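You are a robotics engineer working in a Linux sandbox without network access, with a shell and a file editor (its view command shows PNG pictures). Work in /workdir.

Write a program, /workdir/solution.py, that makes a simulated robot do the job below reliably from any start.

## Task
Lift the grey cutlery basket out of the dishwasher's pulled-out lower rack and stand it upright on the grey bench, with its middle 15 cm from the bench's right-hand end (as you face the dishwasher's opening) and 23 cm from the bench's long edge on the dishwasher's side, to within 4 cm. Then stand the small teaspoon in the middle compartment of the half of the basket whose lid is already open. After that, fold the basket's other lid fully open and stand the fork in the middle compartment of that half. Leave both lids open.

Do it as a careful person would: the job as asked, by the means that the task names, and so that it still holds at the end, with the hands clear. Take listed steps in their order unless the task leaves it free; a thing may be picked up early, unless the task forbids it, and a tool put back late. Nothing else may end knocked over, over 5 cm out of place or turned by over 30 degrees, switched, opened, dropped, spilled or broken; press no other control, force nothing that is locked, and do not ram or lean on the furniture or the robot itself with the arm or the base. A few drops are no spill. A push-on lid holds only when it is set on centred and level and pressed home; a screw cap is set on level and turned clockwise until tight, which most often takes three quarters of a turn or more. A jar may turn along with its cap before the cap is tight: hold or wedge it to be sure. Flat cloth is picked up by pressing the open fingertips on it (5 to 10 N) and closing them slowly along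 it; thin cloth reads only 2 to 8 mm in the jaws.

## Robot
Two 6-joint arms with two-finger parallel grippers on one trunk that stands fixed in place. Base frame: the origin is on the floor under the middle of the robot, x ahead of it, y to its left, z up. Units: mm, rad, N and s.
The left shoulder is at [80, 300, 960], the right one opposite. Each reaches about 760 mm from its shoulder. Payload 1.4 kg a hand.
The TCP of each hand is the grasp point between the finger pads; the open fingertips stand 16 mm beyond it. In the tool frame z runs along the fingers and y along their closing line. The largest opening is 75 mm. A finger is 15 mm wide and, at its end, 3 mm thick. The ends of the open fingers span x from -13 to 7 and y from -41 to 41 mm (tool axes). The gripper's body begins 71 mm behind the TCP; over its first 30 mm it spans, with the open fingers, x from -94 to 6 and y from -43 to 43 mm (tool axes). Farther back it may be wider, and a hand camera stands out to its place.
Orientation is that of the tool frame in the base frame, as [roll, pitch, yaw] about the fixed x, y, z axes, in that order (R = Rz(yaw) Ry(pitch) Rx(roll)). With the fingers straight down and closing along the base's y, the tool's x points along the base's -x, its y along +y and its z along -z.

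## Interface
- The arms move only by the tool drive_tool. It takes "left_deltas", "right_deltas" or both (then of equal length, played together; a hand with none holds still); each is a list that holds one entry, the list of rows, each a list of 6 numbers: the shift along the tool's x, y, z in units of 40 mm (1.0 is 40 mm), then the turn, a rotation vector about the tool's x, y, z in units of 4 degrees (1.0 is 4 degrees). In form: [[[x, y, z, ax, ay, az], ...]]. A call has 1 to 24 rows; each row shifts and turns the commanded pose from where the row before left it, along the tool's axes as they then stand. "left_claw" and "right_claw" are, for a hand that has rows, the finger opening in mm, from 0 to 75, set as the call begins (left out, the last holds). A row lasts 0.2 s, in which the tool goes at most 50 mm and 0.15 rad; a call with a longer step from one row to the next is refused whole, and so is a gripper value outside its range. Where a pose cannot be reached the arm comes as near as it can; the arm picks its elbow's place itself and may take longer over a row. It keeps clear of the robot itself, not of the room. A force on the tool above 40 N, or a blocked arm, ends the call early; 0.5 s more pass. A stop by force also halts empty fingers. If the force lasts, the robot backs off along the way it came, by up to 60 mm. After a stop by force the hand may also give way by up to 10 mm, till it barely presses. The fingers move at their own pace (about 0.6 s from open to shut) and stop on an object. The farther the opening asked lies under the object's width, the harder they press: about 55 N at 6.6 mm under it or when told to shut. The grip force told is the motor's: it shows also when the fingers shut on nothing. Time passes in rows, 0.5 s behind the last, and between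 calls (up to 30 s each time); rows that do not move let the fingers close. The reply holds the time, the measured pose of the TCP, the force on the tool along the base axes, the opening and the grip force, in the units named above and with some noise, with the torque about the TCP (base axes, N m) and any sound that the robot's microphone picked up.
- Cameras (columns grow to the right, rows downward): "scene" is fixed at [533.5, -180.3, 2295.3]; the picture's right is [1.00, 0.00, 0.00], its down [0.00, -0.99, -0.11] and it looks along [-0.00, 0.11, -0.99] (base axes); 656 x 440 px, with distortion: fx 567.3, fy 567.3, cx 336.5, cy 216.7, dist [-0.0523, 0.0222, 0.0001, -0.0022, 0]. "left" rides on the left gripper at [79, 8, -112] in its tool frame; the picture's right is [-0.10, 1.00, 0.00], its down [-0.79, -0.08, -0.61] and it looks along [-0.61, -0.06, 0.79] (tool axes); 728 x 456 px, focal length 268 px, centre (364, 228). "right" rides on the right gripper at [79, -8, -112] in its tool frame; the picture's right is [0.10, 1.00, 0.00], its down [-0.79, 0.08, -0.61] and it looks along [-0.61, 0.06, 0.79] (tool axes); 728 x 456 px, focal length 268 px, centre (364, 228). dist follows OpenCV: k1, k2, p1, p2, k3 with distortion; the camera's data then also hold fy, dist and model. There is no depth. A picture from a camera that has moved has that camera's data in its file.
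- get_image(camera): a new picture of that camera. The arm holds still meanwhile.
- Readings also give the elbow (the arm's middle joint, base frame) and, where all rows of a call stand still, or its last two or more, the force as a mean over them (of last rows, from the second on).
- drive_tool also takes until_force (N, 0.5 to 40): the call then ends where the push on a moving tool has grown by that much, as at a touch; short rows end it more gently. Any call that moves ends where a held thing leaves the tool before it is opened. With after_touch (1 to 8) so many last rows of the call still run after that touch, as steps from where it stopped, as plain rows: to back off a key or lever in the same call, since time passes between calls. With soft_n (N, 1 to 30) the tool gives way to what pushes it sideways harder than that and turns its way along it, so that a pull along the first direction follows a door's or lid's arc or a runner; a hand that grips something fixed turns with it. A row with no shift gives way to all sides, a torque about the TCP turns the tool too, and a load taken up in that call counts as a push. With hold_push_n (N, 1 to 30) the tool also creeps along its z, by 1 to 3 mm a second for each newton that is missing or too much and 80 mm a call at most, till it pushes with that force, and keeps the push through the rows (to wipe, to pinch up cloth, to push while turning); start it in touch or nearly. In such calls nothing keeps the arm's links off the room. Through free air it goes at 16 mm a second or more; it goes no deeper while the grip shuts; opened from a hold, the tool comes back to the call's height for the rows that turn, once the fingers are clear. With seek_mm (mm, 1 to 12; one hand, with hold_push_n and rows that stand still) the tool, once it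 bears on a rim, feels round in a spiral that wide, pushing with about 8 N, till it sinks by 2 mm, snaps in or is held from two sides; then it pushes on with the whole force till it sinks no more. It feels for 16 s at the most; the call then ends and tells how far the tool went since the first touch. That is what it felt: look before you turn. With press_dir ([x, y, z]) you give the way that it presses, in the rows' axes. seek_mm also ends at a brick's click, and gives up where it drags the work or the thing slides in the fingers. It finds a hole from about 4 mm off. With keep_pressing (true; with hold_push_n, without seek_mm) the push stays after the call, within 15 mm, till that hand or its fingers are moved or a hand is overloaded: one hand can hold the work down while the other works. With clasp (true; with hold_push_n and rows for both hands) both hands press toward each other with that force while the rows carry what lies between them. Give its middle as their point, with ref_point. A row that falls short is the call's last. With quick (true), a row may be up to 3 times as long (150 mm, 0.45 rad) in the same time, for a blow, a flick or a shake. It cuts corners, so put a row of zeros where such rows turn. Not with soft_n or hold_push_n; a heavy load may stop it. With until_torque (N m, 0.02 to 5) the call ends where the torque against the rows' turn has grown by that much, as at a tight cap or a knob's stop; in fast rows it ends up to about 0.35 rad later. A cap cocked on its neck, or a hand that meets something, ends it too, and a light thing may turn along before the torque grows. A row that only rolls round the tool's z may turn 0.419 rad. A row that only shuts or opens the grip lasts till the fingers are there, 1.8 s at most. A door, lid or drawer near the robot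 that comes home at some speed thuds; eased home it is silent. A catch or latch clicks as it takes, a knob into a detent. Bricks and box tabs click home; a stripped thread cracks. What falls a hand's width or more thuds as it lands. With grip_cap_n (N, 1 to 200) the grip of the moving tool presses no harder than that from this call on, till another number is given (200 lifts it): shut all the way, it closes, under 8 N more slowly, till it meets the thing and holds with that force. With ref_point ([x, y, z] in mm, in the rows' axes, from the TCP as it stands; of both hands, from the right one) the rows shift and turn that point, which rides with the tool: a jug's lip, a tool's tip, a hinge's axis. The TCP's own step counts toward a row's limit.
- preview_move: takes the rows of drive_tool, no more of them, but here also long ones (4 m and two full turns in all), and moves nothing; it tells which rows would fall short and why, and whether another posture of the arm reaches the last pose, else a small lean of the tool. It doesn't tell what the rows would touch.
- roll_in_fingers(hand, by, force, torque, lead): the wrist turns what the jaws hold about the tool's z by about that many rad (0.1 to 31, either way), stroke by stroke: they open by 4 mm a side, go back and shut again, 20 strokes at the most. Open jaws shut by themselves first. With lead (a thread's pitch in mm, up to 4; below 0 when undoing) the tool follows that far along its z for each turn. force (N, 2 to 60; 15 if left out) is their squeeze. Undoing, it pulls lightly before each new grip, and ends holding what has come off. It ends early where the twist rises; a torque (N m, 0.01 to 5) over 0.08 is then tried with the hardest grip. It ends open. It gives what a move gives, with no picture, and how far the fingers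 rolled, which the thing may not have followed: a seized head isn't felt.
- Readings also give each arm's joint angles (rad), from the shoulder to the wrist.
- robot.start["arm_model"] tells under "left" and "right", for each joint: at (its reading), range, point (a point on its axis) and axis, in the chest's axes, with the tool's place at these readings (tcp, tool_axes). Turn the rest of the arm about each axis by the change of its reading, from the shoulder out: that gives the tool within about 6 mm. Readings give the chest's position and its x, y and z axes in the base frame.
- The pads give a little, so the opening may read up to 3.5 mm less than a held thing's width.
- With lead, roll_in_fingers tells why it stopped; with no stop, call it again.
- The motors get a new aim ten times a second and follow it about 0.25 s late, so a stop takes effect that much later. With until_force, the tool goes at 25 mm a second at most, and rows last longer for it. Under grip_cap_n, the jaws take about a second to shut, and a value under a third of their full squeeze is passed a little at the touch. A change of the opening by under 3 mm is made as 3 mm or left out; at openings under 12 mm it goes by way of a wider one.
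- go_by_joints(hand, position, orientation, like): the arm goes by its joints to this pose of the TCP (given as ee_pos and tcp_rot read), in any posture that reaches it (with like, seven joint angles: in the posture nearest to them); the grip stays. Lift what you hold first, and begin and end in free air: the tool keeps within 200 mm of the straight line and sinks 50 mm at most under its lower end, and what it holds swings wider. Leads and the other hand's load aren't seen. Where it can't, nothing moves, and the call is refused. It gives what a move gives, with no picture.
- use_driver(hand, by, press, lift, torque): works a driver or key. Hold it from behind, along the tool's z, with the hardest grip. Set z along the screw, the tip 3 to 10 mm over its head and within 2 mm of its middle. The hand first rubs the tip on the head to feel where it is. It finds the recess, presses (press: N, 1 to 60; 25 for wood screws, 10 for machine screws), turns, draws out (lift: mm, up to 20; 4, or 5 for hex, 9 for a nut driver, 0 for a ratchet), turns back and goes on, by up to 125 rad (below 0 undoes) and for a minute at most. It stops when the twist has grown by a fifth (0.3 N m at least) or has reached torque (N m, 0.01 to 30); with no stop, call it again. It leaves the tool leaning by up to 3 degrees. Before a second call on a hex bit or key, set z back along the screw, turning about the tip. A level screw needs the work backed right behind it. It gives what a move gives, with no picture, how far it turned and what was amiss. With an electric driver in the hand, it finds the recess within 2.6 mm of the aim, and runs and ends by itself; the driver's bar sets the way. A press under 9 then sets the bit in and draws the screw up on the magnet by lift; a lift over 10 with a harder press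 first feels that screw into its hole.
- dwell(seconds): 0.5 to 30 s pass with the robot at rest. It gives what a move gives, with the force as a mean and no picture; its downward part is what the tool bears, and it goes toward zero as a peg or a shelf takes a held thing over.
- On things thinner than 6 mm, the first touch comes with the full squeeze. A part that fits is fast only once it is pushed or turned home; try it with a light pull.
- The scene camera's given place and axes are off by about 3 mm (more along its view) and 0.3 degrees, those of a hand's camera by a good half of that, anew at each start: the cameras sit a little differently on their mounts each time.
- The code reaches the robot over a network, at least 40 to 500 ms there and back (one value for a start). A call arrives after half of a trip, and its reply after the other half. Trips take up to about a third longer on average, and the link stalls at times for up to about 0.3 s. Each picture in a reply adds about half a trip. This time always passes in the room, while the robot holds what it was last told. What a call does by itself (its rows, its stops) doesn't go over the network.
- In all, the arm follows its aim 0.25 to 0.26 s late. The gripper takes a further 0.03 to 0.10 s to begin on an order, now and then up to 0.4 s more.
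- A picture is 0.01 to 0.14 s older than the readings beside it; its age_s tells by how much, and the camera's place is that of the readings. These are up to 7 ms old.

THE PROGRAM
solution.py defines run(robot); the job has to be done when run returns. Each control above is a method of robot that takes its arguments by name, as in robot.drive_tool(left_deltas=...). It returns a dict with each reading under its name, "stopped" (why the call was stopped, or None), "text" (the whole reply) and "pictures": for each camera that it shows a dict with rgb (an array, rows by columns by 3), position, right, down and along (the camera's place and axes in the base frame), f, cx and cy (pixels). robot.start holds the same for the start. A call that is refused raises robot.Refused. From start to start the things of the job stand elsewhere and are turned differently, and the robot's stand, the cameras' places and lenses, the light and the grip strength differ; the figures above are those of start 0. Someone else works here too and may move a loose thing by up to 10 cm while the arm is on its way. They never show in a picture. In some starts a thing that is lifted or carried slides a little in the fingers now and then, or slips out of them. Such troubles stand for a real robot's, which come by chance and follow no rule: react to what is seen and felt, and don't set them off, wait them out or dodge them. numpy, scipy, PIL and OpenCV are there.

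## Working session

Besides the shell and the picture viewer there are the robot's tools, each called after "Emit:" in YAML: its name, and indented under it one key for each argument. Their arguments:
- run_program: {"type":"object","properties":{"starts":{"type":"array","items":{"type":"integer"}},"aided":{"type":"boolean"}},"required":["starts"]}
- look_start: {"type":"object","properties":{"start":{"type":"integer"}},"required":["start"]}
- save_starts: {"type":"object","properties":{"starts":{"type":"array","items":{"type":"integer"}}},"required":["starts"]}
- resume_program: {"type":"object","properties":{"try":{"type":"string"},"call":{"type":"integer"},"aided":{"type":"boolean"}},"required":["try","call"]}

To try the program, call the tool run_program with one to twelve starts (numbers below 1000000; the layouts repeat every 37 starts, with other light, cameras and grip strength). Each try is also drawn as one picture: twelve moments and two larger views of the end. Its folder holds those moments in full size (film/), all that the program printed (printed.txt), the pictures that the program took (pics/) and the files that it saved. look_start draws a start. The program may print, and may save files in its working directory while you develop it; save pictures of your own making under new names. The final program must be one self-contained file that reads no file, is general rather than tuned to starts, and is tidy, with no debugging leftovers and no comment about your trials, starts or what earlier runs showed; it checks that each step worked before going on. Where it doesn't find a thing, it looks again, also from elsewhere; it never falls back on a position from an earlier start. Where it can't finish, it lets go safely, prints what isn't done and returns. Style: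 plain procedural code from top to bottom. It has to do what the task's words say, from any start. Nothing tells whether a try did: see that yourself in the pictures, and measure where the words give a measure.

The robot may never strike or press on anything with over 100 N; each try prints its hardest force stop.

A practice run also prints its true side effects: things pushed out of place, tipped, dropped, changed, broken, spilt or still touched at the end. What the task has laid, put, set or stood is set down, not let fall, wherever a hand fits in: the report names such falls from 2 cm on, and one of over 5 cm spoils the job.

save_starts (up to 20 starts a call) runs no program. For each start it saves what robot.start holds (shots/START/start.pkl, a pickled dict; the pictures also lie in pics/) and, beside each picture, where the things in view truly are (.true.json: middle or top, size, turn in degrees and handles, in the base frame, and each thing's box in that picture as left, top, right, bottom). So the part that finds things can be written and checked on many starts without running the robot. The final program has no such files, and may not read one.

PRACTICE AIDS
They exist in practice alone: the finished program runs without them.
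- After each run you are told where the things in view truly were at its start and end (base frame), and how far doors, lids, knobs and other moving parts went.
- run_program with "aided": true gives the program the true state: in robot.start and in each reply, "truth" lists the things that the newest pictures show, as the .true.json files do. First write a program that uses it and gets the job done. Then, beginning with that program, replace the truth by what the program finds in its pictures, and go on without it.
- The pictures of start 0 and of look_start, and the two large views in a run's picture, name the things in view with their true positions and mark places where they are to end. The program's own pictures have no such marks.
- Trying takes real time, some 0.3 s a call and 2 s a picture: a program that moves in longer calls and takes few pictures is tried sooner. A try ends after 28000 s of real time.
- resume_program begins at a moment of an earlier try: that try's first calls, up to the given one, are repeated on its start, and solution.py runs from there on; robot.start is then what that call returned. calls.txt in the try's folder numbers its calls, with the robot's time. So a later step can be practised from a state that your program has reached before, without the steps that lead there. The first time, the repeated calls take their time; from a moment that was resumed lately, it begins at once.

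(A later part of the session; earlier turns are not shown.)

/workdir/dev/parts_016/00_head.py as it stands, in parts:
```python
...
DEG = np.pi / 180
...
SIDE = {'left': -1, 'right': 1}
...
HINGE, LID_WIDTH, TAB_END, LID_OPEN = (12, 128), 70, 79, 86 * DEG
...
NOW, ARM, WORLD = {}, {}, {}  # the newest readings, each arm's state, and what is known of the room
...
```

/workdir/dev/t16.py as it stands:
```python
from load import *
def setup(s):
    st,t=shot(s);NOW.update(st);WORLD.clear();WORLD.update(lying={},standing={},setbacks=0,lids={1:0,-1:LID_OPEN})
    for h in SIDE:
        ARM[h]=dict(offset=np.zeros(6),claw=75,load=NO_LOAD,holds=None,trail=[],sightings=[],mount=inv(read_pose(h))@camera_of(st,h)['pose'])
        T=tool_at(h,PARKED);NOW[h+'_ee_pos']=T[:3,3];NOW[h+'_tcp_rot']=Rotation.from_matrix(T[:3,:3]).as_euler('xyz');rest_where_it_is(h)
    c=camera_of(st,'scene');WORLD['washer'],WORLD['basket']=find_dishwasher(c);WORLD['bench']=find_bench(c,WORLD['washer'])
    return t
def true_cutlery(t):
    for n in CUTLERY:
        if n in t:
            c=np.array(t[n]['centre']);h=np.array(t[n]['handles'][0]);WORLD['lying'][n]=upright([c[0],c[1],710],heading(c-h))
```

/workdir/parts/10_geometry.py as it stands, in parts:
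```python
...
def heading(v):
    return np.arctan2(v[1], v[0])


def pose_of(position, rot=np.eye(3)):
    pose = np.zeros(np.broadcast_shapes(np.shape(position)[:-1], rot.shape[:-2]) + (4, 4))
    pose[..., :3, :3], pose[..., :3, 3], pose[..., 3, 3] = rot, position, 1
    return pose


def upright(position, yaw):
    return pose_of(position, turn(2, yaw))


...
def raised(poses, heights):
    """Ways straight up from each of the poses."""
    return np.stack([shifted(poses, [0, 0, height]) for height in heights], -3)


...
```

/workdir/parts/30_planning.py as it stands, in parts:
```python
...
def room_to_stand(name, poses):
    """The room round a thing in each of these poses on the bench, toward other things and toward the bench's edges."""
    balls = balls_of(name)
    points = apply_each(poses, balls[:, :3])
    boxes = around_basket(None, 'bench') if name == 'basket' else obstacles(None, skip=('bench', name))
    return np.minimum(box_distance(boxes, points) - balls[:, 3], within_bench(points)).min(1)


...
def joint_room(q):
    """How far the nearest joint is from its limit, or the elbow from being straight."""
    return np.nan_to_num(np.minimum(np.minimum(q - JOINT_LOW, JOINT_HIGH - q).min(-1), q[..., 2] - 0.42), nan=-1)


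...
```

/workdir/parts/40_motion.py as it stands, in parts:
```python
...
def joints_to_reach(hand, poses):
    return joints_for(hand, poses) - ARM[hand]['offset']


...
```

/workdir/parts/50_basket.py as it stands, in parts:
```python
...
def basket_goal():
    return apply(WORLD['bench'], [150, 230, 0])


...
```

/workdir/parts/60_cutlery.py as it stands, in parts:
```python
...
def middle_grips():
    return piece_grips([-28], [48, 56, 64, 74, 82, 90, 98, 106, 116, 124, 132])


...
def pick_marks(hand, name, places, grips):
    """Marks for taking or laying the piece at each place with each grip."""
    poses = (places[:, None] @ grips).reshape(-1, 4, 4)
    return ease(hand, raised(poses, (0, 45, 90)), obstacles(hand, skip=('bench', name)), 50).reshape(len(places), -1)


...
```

```bash
cd /workdir && export OMP_NUM_THREADS=1 OPENBLAS_NUM_THREADS=1 && cat > dev/t62.py <<'E'
from t16 import *
for s in map(int,sys.argv[1:]):
    t=setup(s);true_cutlery(t)
    out=[]
    for n,p in WORLD['lying'].items():
        a=[pick_marks(h,n,p[None],middle_grips()).max() for h in SIDE]
        b0=WORLD['basket'];WORLD['basket']=upright(basket_goal()+[-2,14,0],heading(WORLD['washer'][:,0])+(255-heading(WORLD['washer'][:,0])/DEG)//10*10*DEG+5*DEG);WORLD['lids'][1]=LID_OPEN
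        b=[pick_marks(h,n,p[None],middle_grips()).max() for h in SIDE];r=room_to_stand(n,p[None])[0]
        WORLD['basket']=b0;WORLD['lids'][1]=0
        out.append('%s %s %4.0f free %s with basket %s room %.0f'%(n,p[:2,3],heading(p[:,0])/DEG,np.round(a),np.round(b),r))
    print(s,' | '.join(out))
E
(python3 dev/t62.py $(seq 0 18) > /tmp/a.txt 2>&1 & python3 dev/t62.py $(seq 19 36) > /tmp/b.txt 2>&1; wait); cat /tmp/a.txt /tmp/b.txt
```

```text
0 teaspoon [428. 250.]  -55 free [ 101. -205.] with basket [ 101. -205.] room 80 | fork [223. 226.]   66 free [ 18. -22.] with basket [ 18. -22.] room -4
1 teaspoon [551. 193.] -162 free [  37. -205.] with basket [  37. -205.] room 38 | fork [263. 297.]  -30 free [  55. -205.] with basket [  55. -205.] room 4
2 teaspoon [483. 158.]    3 free [48. 48.] with basket [48. 36.] room 22 | fork [302. 244.]   28 free [ 73. -28.] with basket [ 73. -28.] room 25
3 teaspoon [379. 312.] -118 free [  76. -205.] with basket [  76. -205.] room 67 | fork [251. 341.] -117 free [  70. -187.] with basket [  70. -187.] room 12
4 teaspoon [581. 223.]  -78 free [  88. -205.] with basket [  88. -205.] room 53 | fork [258. 313.]   10 free [  43. -205.] with basket [  43. -205.] room -23
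5 teaspoon [509. 199.]  137 free [  39. -205.] with basket [  39. -205.] room 51 | fork [321. 310.]  -19 free [  63. -205.] with basket [  63. -205.] room 49
6 teaspoon [407. 204.]  102 free [101.  27.] with basket [101.  27.] room 102 | fork [243. 157.]   90 free [31. 31.] with basket [ 31. -18.] room 21
7 teaspoon [405. 310.] -152 free [  96. -205.] with basket [  96. -205.] room 36 | fork [251. 178.] -131 free [39.  1.] with basket [39.  1.] room -1
8 teaspoon [559. 200.]   12 free [  14. -205.] with basket [  14. -205.] room 50 | fork [334. 124.]    2 free [51. 32.] with basket [17. 13.] room 43
9 teaspoon [460. 351.]   84 free [ 101. -205.] with basket [ 101. -205.] room 19 | fork [241. 358.]  -94 free [  34. -205.] with basket [  34. -205.] room -13
10 teaspoon [532. 216.] -156 free [  55. -205.] with basket [  55. -205.] room 58 | fork [263. 296.] -105 free [68. -5.] with basket [68. -5.] room 40
11 teaspoon [474. 171.]   65 free [51. 30.] with basket [51. 24.] room 68 | fork [317. 237.]   13 free [62. -4.] with basket [62. -4.] room 36
12 teaspoon [393. 112.]   75 free [99. 92.] with basket [64. -7.] room 43 | fork [332. 281.] -153 free [ 83. -83.] with basket [ 83. -83.] room 10
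13 teaspoon [599. 150.]   81 free [-205. -205.] with basket [-205. -205.] room 26 | fork [289. 130.] -167 free [69. 28.] with basket [69. 28.] room 3
14 teaspoon [522. 174.]  -39 free [  46. -205.] with basket [  46. -205.] room 11 | fork [261. 250.]  147 free [  58. -205.] with basket [  58. -205.] room -14
15 teaspoon [540. 179.]  168 free [  56. -205.] with basket [  56. -205.] room 93 | fork [286. 297.] -139 free [  85. -119.] with basket [  85. -119.] room 29
16 teaspoon [463. 281.]   62 free [ 101. -195.] with basket [ 101. -195.] room 54 | fork [405.  75.] -170 free [97. 87.] with basket [33. 28.] room 37
17 teaspoon [413. 182.] -102 free [101.  68.] with basket [101.   8.] room 78 | fork [229. 208.]  -57 free [24. -0.] with basket [ 3. -0.] room -11
18 teaspoon [531. 215.]  -28 free [  74. -205.] with basket [  74. -205.] room 43 | fork [332. 277.] -176 free [  68. -205.] with basket [  68. -205.] room 50
19 teaspoon [319. 130.] -177 free [31. 31.] with basket [31. 31.] room 50 | fork [360. 285.]  112 free [  99. -205.] with basket [  99. -205.] room 45
20 teaspoon [566. 270.]   35 free [  76. -205.] with basket [  76. -205.] room 106 | fork [263. 344.]  -84 free [  52. -205.] with basket [  52. -205.] room 2
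21 teaspoon [476. 231.] -118 free [  84. -187.] with basket [  84. -187.] room 71 | fork [309. 191.]   82 free [85. 87.] with basket [ 84. -10.] room 32
22 teaspoon [562. -62.]  180 free [16. 56.] with basket [16. 44.] room 52 | fork [373. -83.]  131 free [76. 76.] with basket [76. 76.] room -12
23 teaspoon [ 547. -156.] -122 free [-205.   53.] with basket [-205.   39.] room 93 | fork [419.  12.]   77 free [90. 99.] with basket [90. 81.] room -1
24 teaspoon [278. 169.]  -90 free [66. 66.] with basket [ 50. -20.] room 24 | fork [333. 355.] -134 free [ 106. -205.] with basket [ 106. -205.] room 25
25 teaspoon [520. 236.]  125 free [  47. -205.] with basket [  47. -205.] room 50 | fork [272. 141.]   10 free [44. -9.] with basket [28. -9.] room -9
26 teaspoon [429. 256.]  -69 free [  61. -205.] with basket [  61. -205.] room 76 | fork [284. 285.]  126 free [  60. -205.] with basket [  60. -205.] room 22
27 teaspoon [587. 198.]  -49 free [  51. -205.] with basket [  51. -205.] room 32 | fork [366. 210.]    8 free [94.  9.] with basket [94.  9.] room 32
28 teaspoon [430. 254.]   96 free [ 72. -63.] with basket [ 72. -63.] room 48 | fork [281. 247.]   44 free [ 41. -23.] with basket [ 41. -23.] room 23
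29 teaspoon [296. 141.]  145 free [61. 65.] with basket [14. 24.] room 56 | fork [354. 324.] -178 free [ 106. -205.] with basket [ 106. -205.] room 76
30 teaspoon [515. 154.]   18 free [5. 5.] with basket [5. 5.] room 23 | fork [371. 304.]  -17 free [  94. -205.] with basket [  94. -205.] room 94
31 teaspoon [529. 275.] -152 free [  98. -205.] with basket [  98. -205.] room 116 | fork [263. 296.]   17 free [50. -2.] with basket [50. -2.] room -12
32 teaspoon [470. 103.]  -15 free [63. 63.] with basket [63. 63.] room 6 | fork [436. 266.]  -42 free [ 112. -205.] with basket [ 112. -205.] room 61
33 teaspoon [379. 327.]  -96 free [  81. -205.] with basket [  81. -205.] room 57 | fork [250. 313.]   90 free [38. 25.] with basket [38. 25.] room 42
34 teaspoon [333. 172.]    9 free [36.  0.] with basket [36.  0.] room 39 | fork [348. 281.]  150 free [  48. -205.] with basket [  48. -205.] room 39
35 teaspoon [483. 217.]   72 free [58.  7.] with basket [58.  4.] room 53 | fork [242. 243.]   88 free [31. 28.] with basket [31.  3.] room 56
36 teaspoon [441. 156.] -152 free [32. 32.] with basket [32. 32.] room 51 | fork [265. 232.]  149 free [  44. -205.] with basket [  44. -205.] room -11
```

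```bash
cd /workdir && export OMP_NUM_THREADS=1 OPENBLAS_NUM_THREADS=1 && cat > dev/t63.py <<'E'
from t16 import *
for s,n in ((30,'teaspoon'),(8,'teaspoon'),(13,'teaspoon'),(8,'fork'),(17,'fork')):
    t=setup(s);true_cutlery(t);print(s,n,'washer',WORLD['washer'][:2,3],heading(WORLD['washer'][:,0])/DEG,'bench',WORLD['bench'][:2,3],heading(WORLD['bench'][:,0])/DEG,list(t))
    p=WORLD['lying'][n];G=middle_grips()
    for h in SIDE:
        P=raised(p@G,(0,45,90));q=joints_to_reach(h,P)
        print(h,'joint',(200*(joint_room(q).min(1)-1.5*DEG)).round());print(h,'marks',pick_marks(h,n,p[None],G)[0].round())
E
python3 dev/t63.py
```

```text
30 teaspoon washer [771.5 -86.2] -15.299999999999986 bench [ 180.2 -272.1] -0.39999999999999736 ['cutlery basket', 'loading bench', 'teaspoon', 'right basket lid', 'fork', 'steel dishwasher lower rack', 'left basket lid', 'steel dishwasher door']
left joint [ 202.  -63.  223.  -63.  206.  -67.  158.  -73.  118.  -80.   74.  -88.   18.  -98. -205. -112. -205. -205. -205. -205.]
left marks [   5.  -63.   -4.  -63.   -9.  -67.   -7.  -73.   -7.  -80.  -14.  -88.  -13.  -98. -205. -112. -205. -205. -205. -205.]
right joint [ 110. -113.   25. -110. -205. -110. -205. -205. -205. -205. -205. -205. -205. -205. -205. -205. -205. -205. -205. -205.]
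right marks [   5. -113.   -4. -110. -205. -110. -205. -205. -205. -205. -205. -205. -205. -205. -205. -205. -205. -205. -205. -205.]
8 teaspoon washer [771.5 -77.6] -15.099999999999977 bench [ 182.8 -271.6] -0.19999999999998755 ['cutlery basket', 'loading bench', 'teaspoon', 'basket middle left well', 'right basket lid', 'fork', 'basket middle right well', 'steel dishwasher lower rack', 'left basket lid', 'steel dishwasher door']
left joint [ 214. -122.  241. -120.  209. -121.  149. -124.   98. -129.   21. -134. -205. -141. -205. -205. -205. -205. -205. -205.]
left marks [   8. -122.    7. -120.   10. -121.    7. -124.   10. -129.   14. -134. -205. -141. -205. -205. -205. -205. -205. -205.]
right joint [-205. -205. -205. -205. -205. -205. -205. -205. -205. -205. -205. -205. -205. -205. -205. -205. -205. -205. -205. -205.]
right marks [-205. -205. -205. -205. -205. -205. -205. -205. -205. -205. -205. -205. -205. -205. -205. -205. -205. -205. -205. -205.]
13 teaspoon washer [ 776.8 -140.7] -14.89999999999999 bench [ 189.1 -331.7] 0.09999999999999377 ['cutlery basket', 'loading bench', 'teaspoon', 'right basket lid', 'fork', 'basket middle right well', 'steel dishwasher lower rack', 'left basket lid', 'steel dishwasher door']
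left joint [-205. -205. -205. -205. -205. -205. -205. -205. -205. -205. -205. -205. -205. -205. -205. -205. -205. -205. -205. -205.]
left marks [-205. -205. -205. -205. -205. -205. -205. -205. -205. -205. -205. -205. -205. -205. -205. -205. -205. -205. -205. -205.]
right joint [-205. -205. -205. -205. -205. -205. -205. -205. -205. -205. -205. -205. -205. -205. -205. -205. -205. -205. -205. -205.]
right marks [-205. -205. -205. -205. -205. -205. -205. -205. -205. -205. -205. -205. -205. -205. -205. -205. -205. -205. -205. -205.]
8 fork washer [771.5 -77.6] -15.099999999999977 bench [ 182.8 -271.6] -0.19999999999998755 ['cutlery basket', 'loading bench', 'teaspoon', 'basket middle left well', 'right basket lid', 'fork', 'basket middle right well', 'steel dishwasher lower rack', 'left basket lid', 'steel dishwasher door']
left joint [  73.  -26.   90.  -34.  110.  -47.  139.  -59.  165.  -71.  157.  -84.  127.  -98.   97. -115.   58. -129.   25. -143.]
left marks [ -32.  -26.  -25.  -34.  -16.  -47.   -0.  -59.   15.  -71.   32.  -84.   51.  -98.   40. -115.   11. -129.  -18. -143.]
right joint [ 169.   22.  173.   18.  148.   11.  114.    3.   84.   -6.   46.  -16. -205.  -28. -205. -205. -205. -205. -205. -205.]
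right marks [ -32.  -22.  -25.   -3.  -16.   11.   -0.    3.   15.   -6.   32.  -16. -205.  -28. -205. -205. -205. -205. -205. -205.]
17 fork washer [774.2 -87.6] -14.700000000000001 bench [ 184.5 -276.6] 0.09999999999999377 ['cutlery basket', 'loading bench', 'teaspoon', 'right basket lid', 'fork', 'basket middle right well', 'steel dishwasher lower rack', 'left basket lid', 'steel dishwasher door']
left joint [ -28.  -18.  -18.  -19.   -2.  -14.   25.  -47.   49.  -74.   75.  -97.  102. -117.  129. -138.  112. -152.   89. -165.]
left marks [ -28.  -18.  -18.  -19.   -2.  -14.  -37.  -47.  -29.  -74.  -19.  -97.   -9. -117.    3. -138.   19. -152.   24. -165.]
right joint [-205. -205. -205. -205. -205. -205. -205. -205. -205. -205. -205. -205.  -31. -205.  -26.   75.  -23.  124.  -23.  160.]
right marks [-205. -205. -205. -205. -205. -205. -205. -205. -205. -205. -205. -205.  -31. -205.  -26.  -16.  -23.   -8.  -23.   -0.]
```

View /workdir/shots/13/pics/000_scene.png

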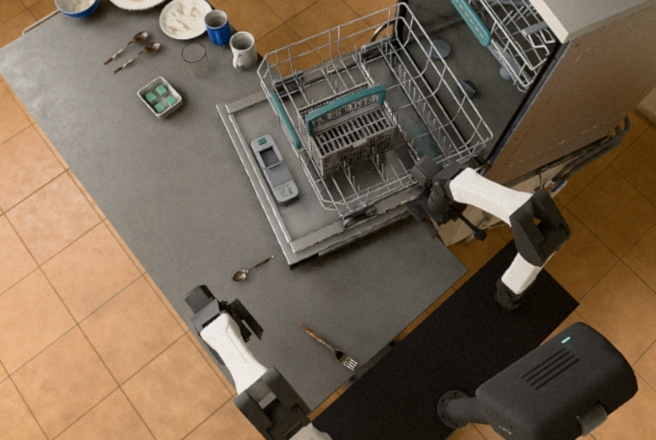

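```bash
cd /workdir && export OMP_NUM_THREADS=1 OPENBLAS_NUM_THREADS=1 && cat > dev/t64.py <<'E'
from t16 import *
def skews(a): return upright([-28,0,0],np.array(a)*DEG)@pose_of([28,0,0])
for s,n in ((30,'teaspoon'),(8,'teaspoon'),(13,'teaspoon'),(8,'fork'),(17,'fork'),(16,'fork'),(29,'teaspoon'),(25,'fork'),(0,'fork'),(14,'fork')):
    t=setup(s);true_cutlery(t)
    WORLD['basket']=upright(basket_goal()+[-2,14,0],255*DEG)
    if n=='fork': WORLD['lids'][1]=LID_OPEN;WORLD['standing']={'teaspoon':-1};WORLD['lying'].pop('teaspoon')
    p=WORLD['lying'][n];G=middle_grips()
    print(s,n,*[(h,pick_marks(h,n,p@skews([-45,-30,-15,0,15,30,45]),G).max(1).round()) for h in SIDE])
E
python3 dev/t64.py
```

```text
30 teaspoon ('left', array([32., 24., 14.,  5.,  0., -4.,  5.])) ('right', array([-205., -205.,   14.,    5.,   -6.,  -24.,  -37.]))
8 teaspoon ('left', array([21., 18., 14., 14., 20., 28., 34.])) ('right', array([-205., -205., -205., -205., -151., -205., -184.]))
13 teaspoon ('left', array([   6.,  -20., -205., -205.,   48.,   36.,   30.])) ('right', array([-205., -176., -119., -205., -205., -205., -205.]))
8 fork ('left', array([ -1.,  -1., -16., -11.,  -0.,   5.,  10.])) ('right', array([ -9.,   2.,  -2.,  -5., -15., -14., -18.]))
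17 fork ('left', array([10.,  2.,  5., -2.,  6., 30., 30.])) ('right', array([  -5.,    0.,   -6.,   -8.,   22., -205., -205.]))
16 fork ('left', array([12., 14., 15., 12., 12., 27., 45.])) ('right', array([ 19.,  18.,  11.,   8.,  -8., -20., -34.]))
29 teaspoon ('left', array([24., 25., 25., 14., 21., 28., 32.])) ('right', array([-7., -0.,  3., 28., 27., 26., 24.]))
25 fork ('left', array([ -2., -24., -10.,   4.,  15.,  23.,  34.])) ('right', array([-21.,  -8.,   5.,  -9., -21.,  -8.,   9.]))
0 fork ('left', array([29., 27., 23., 18.,  6.,  1., -5.])) ('right', array([ -8., -41., -37., -22.,  -5.,  -8., -18.]))
14 fork ('left', array([70., 52., 43., 58., 53., 74., 78.])) ('right', array([  -7.,    6.,   -3., -205., -205., -205.,   -4.]))
```

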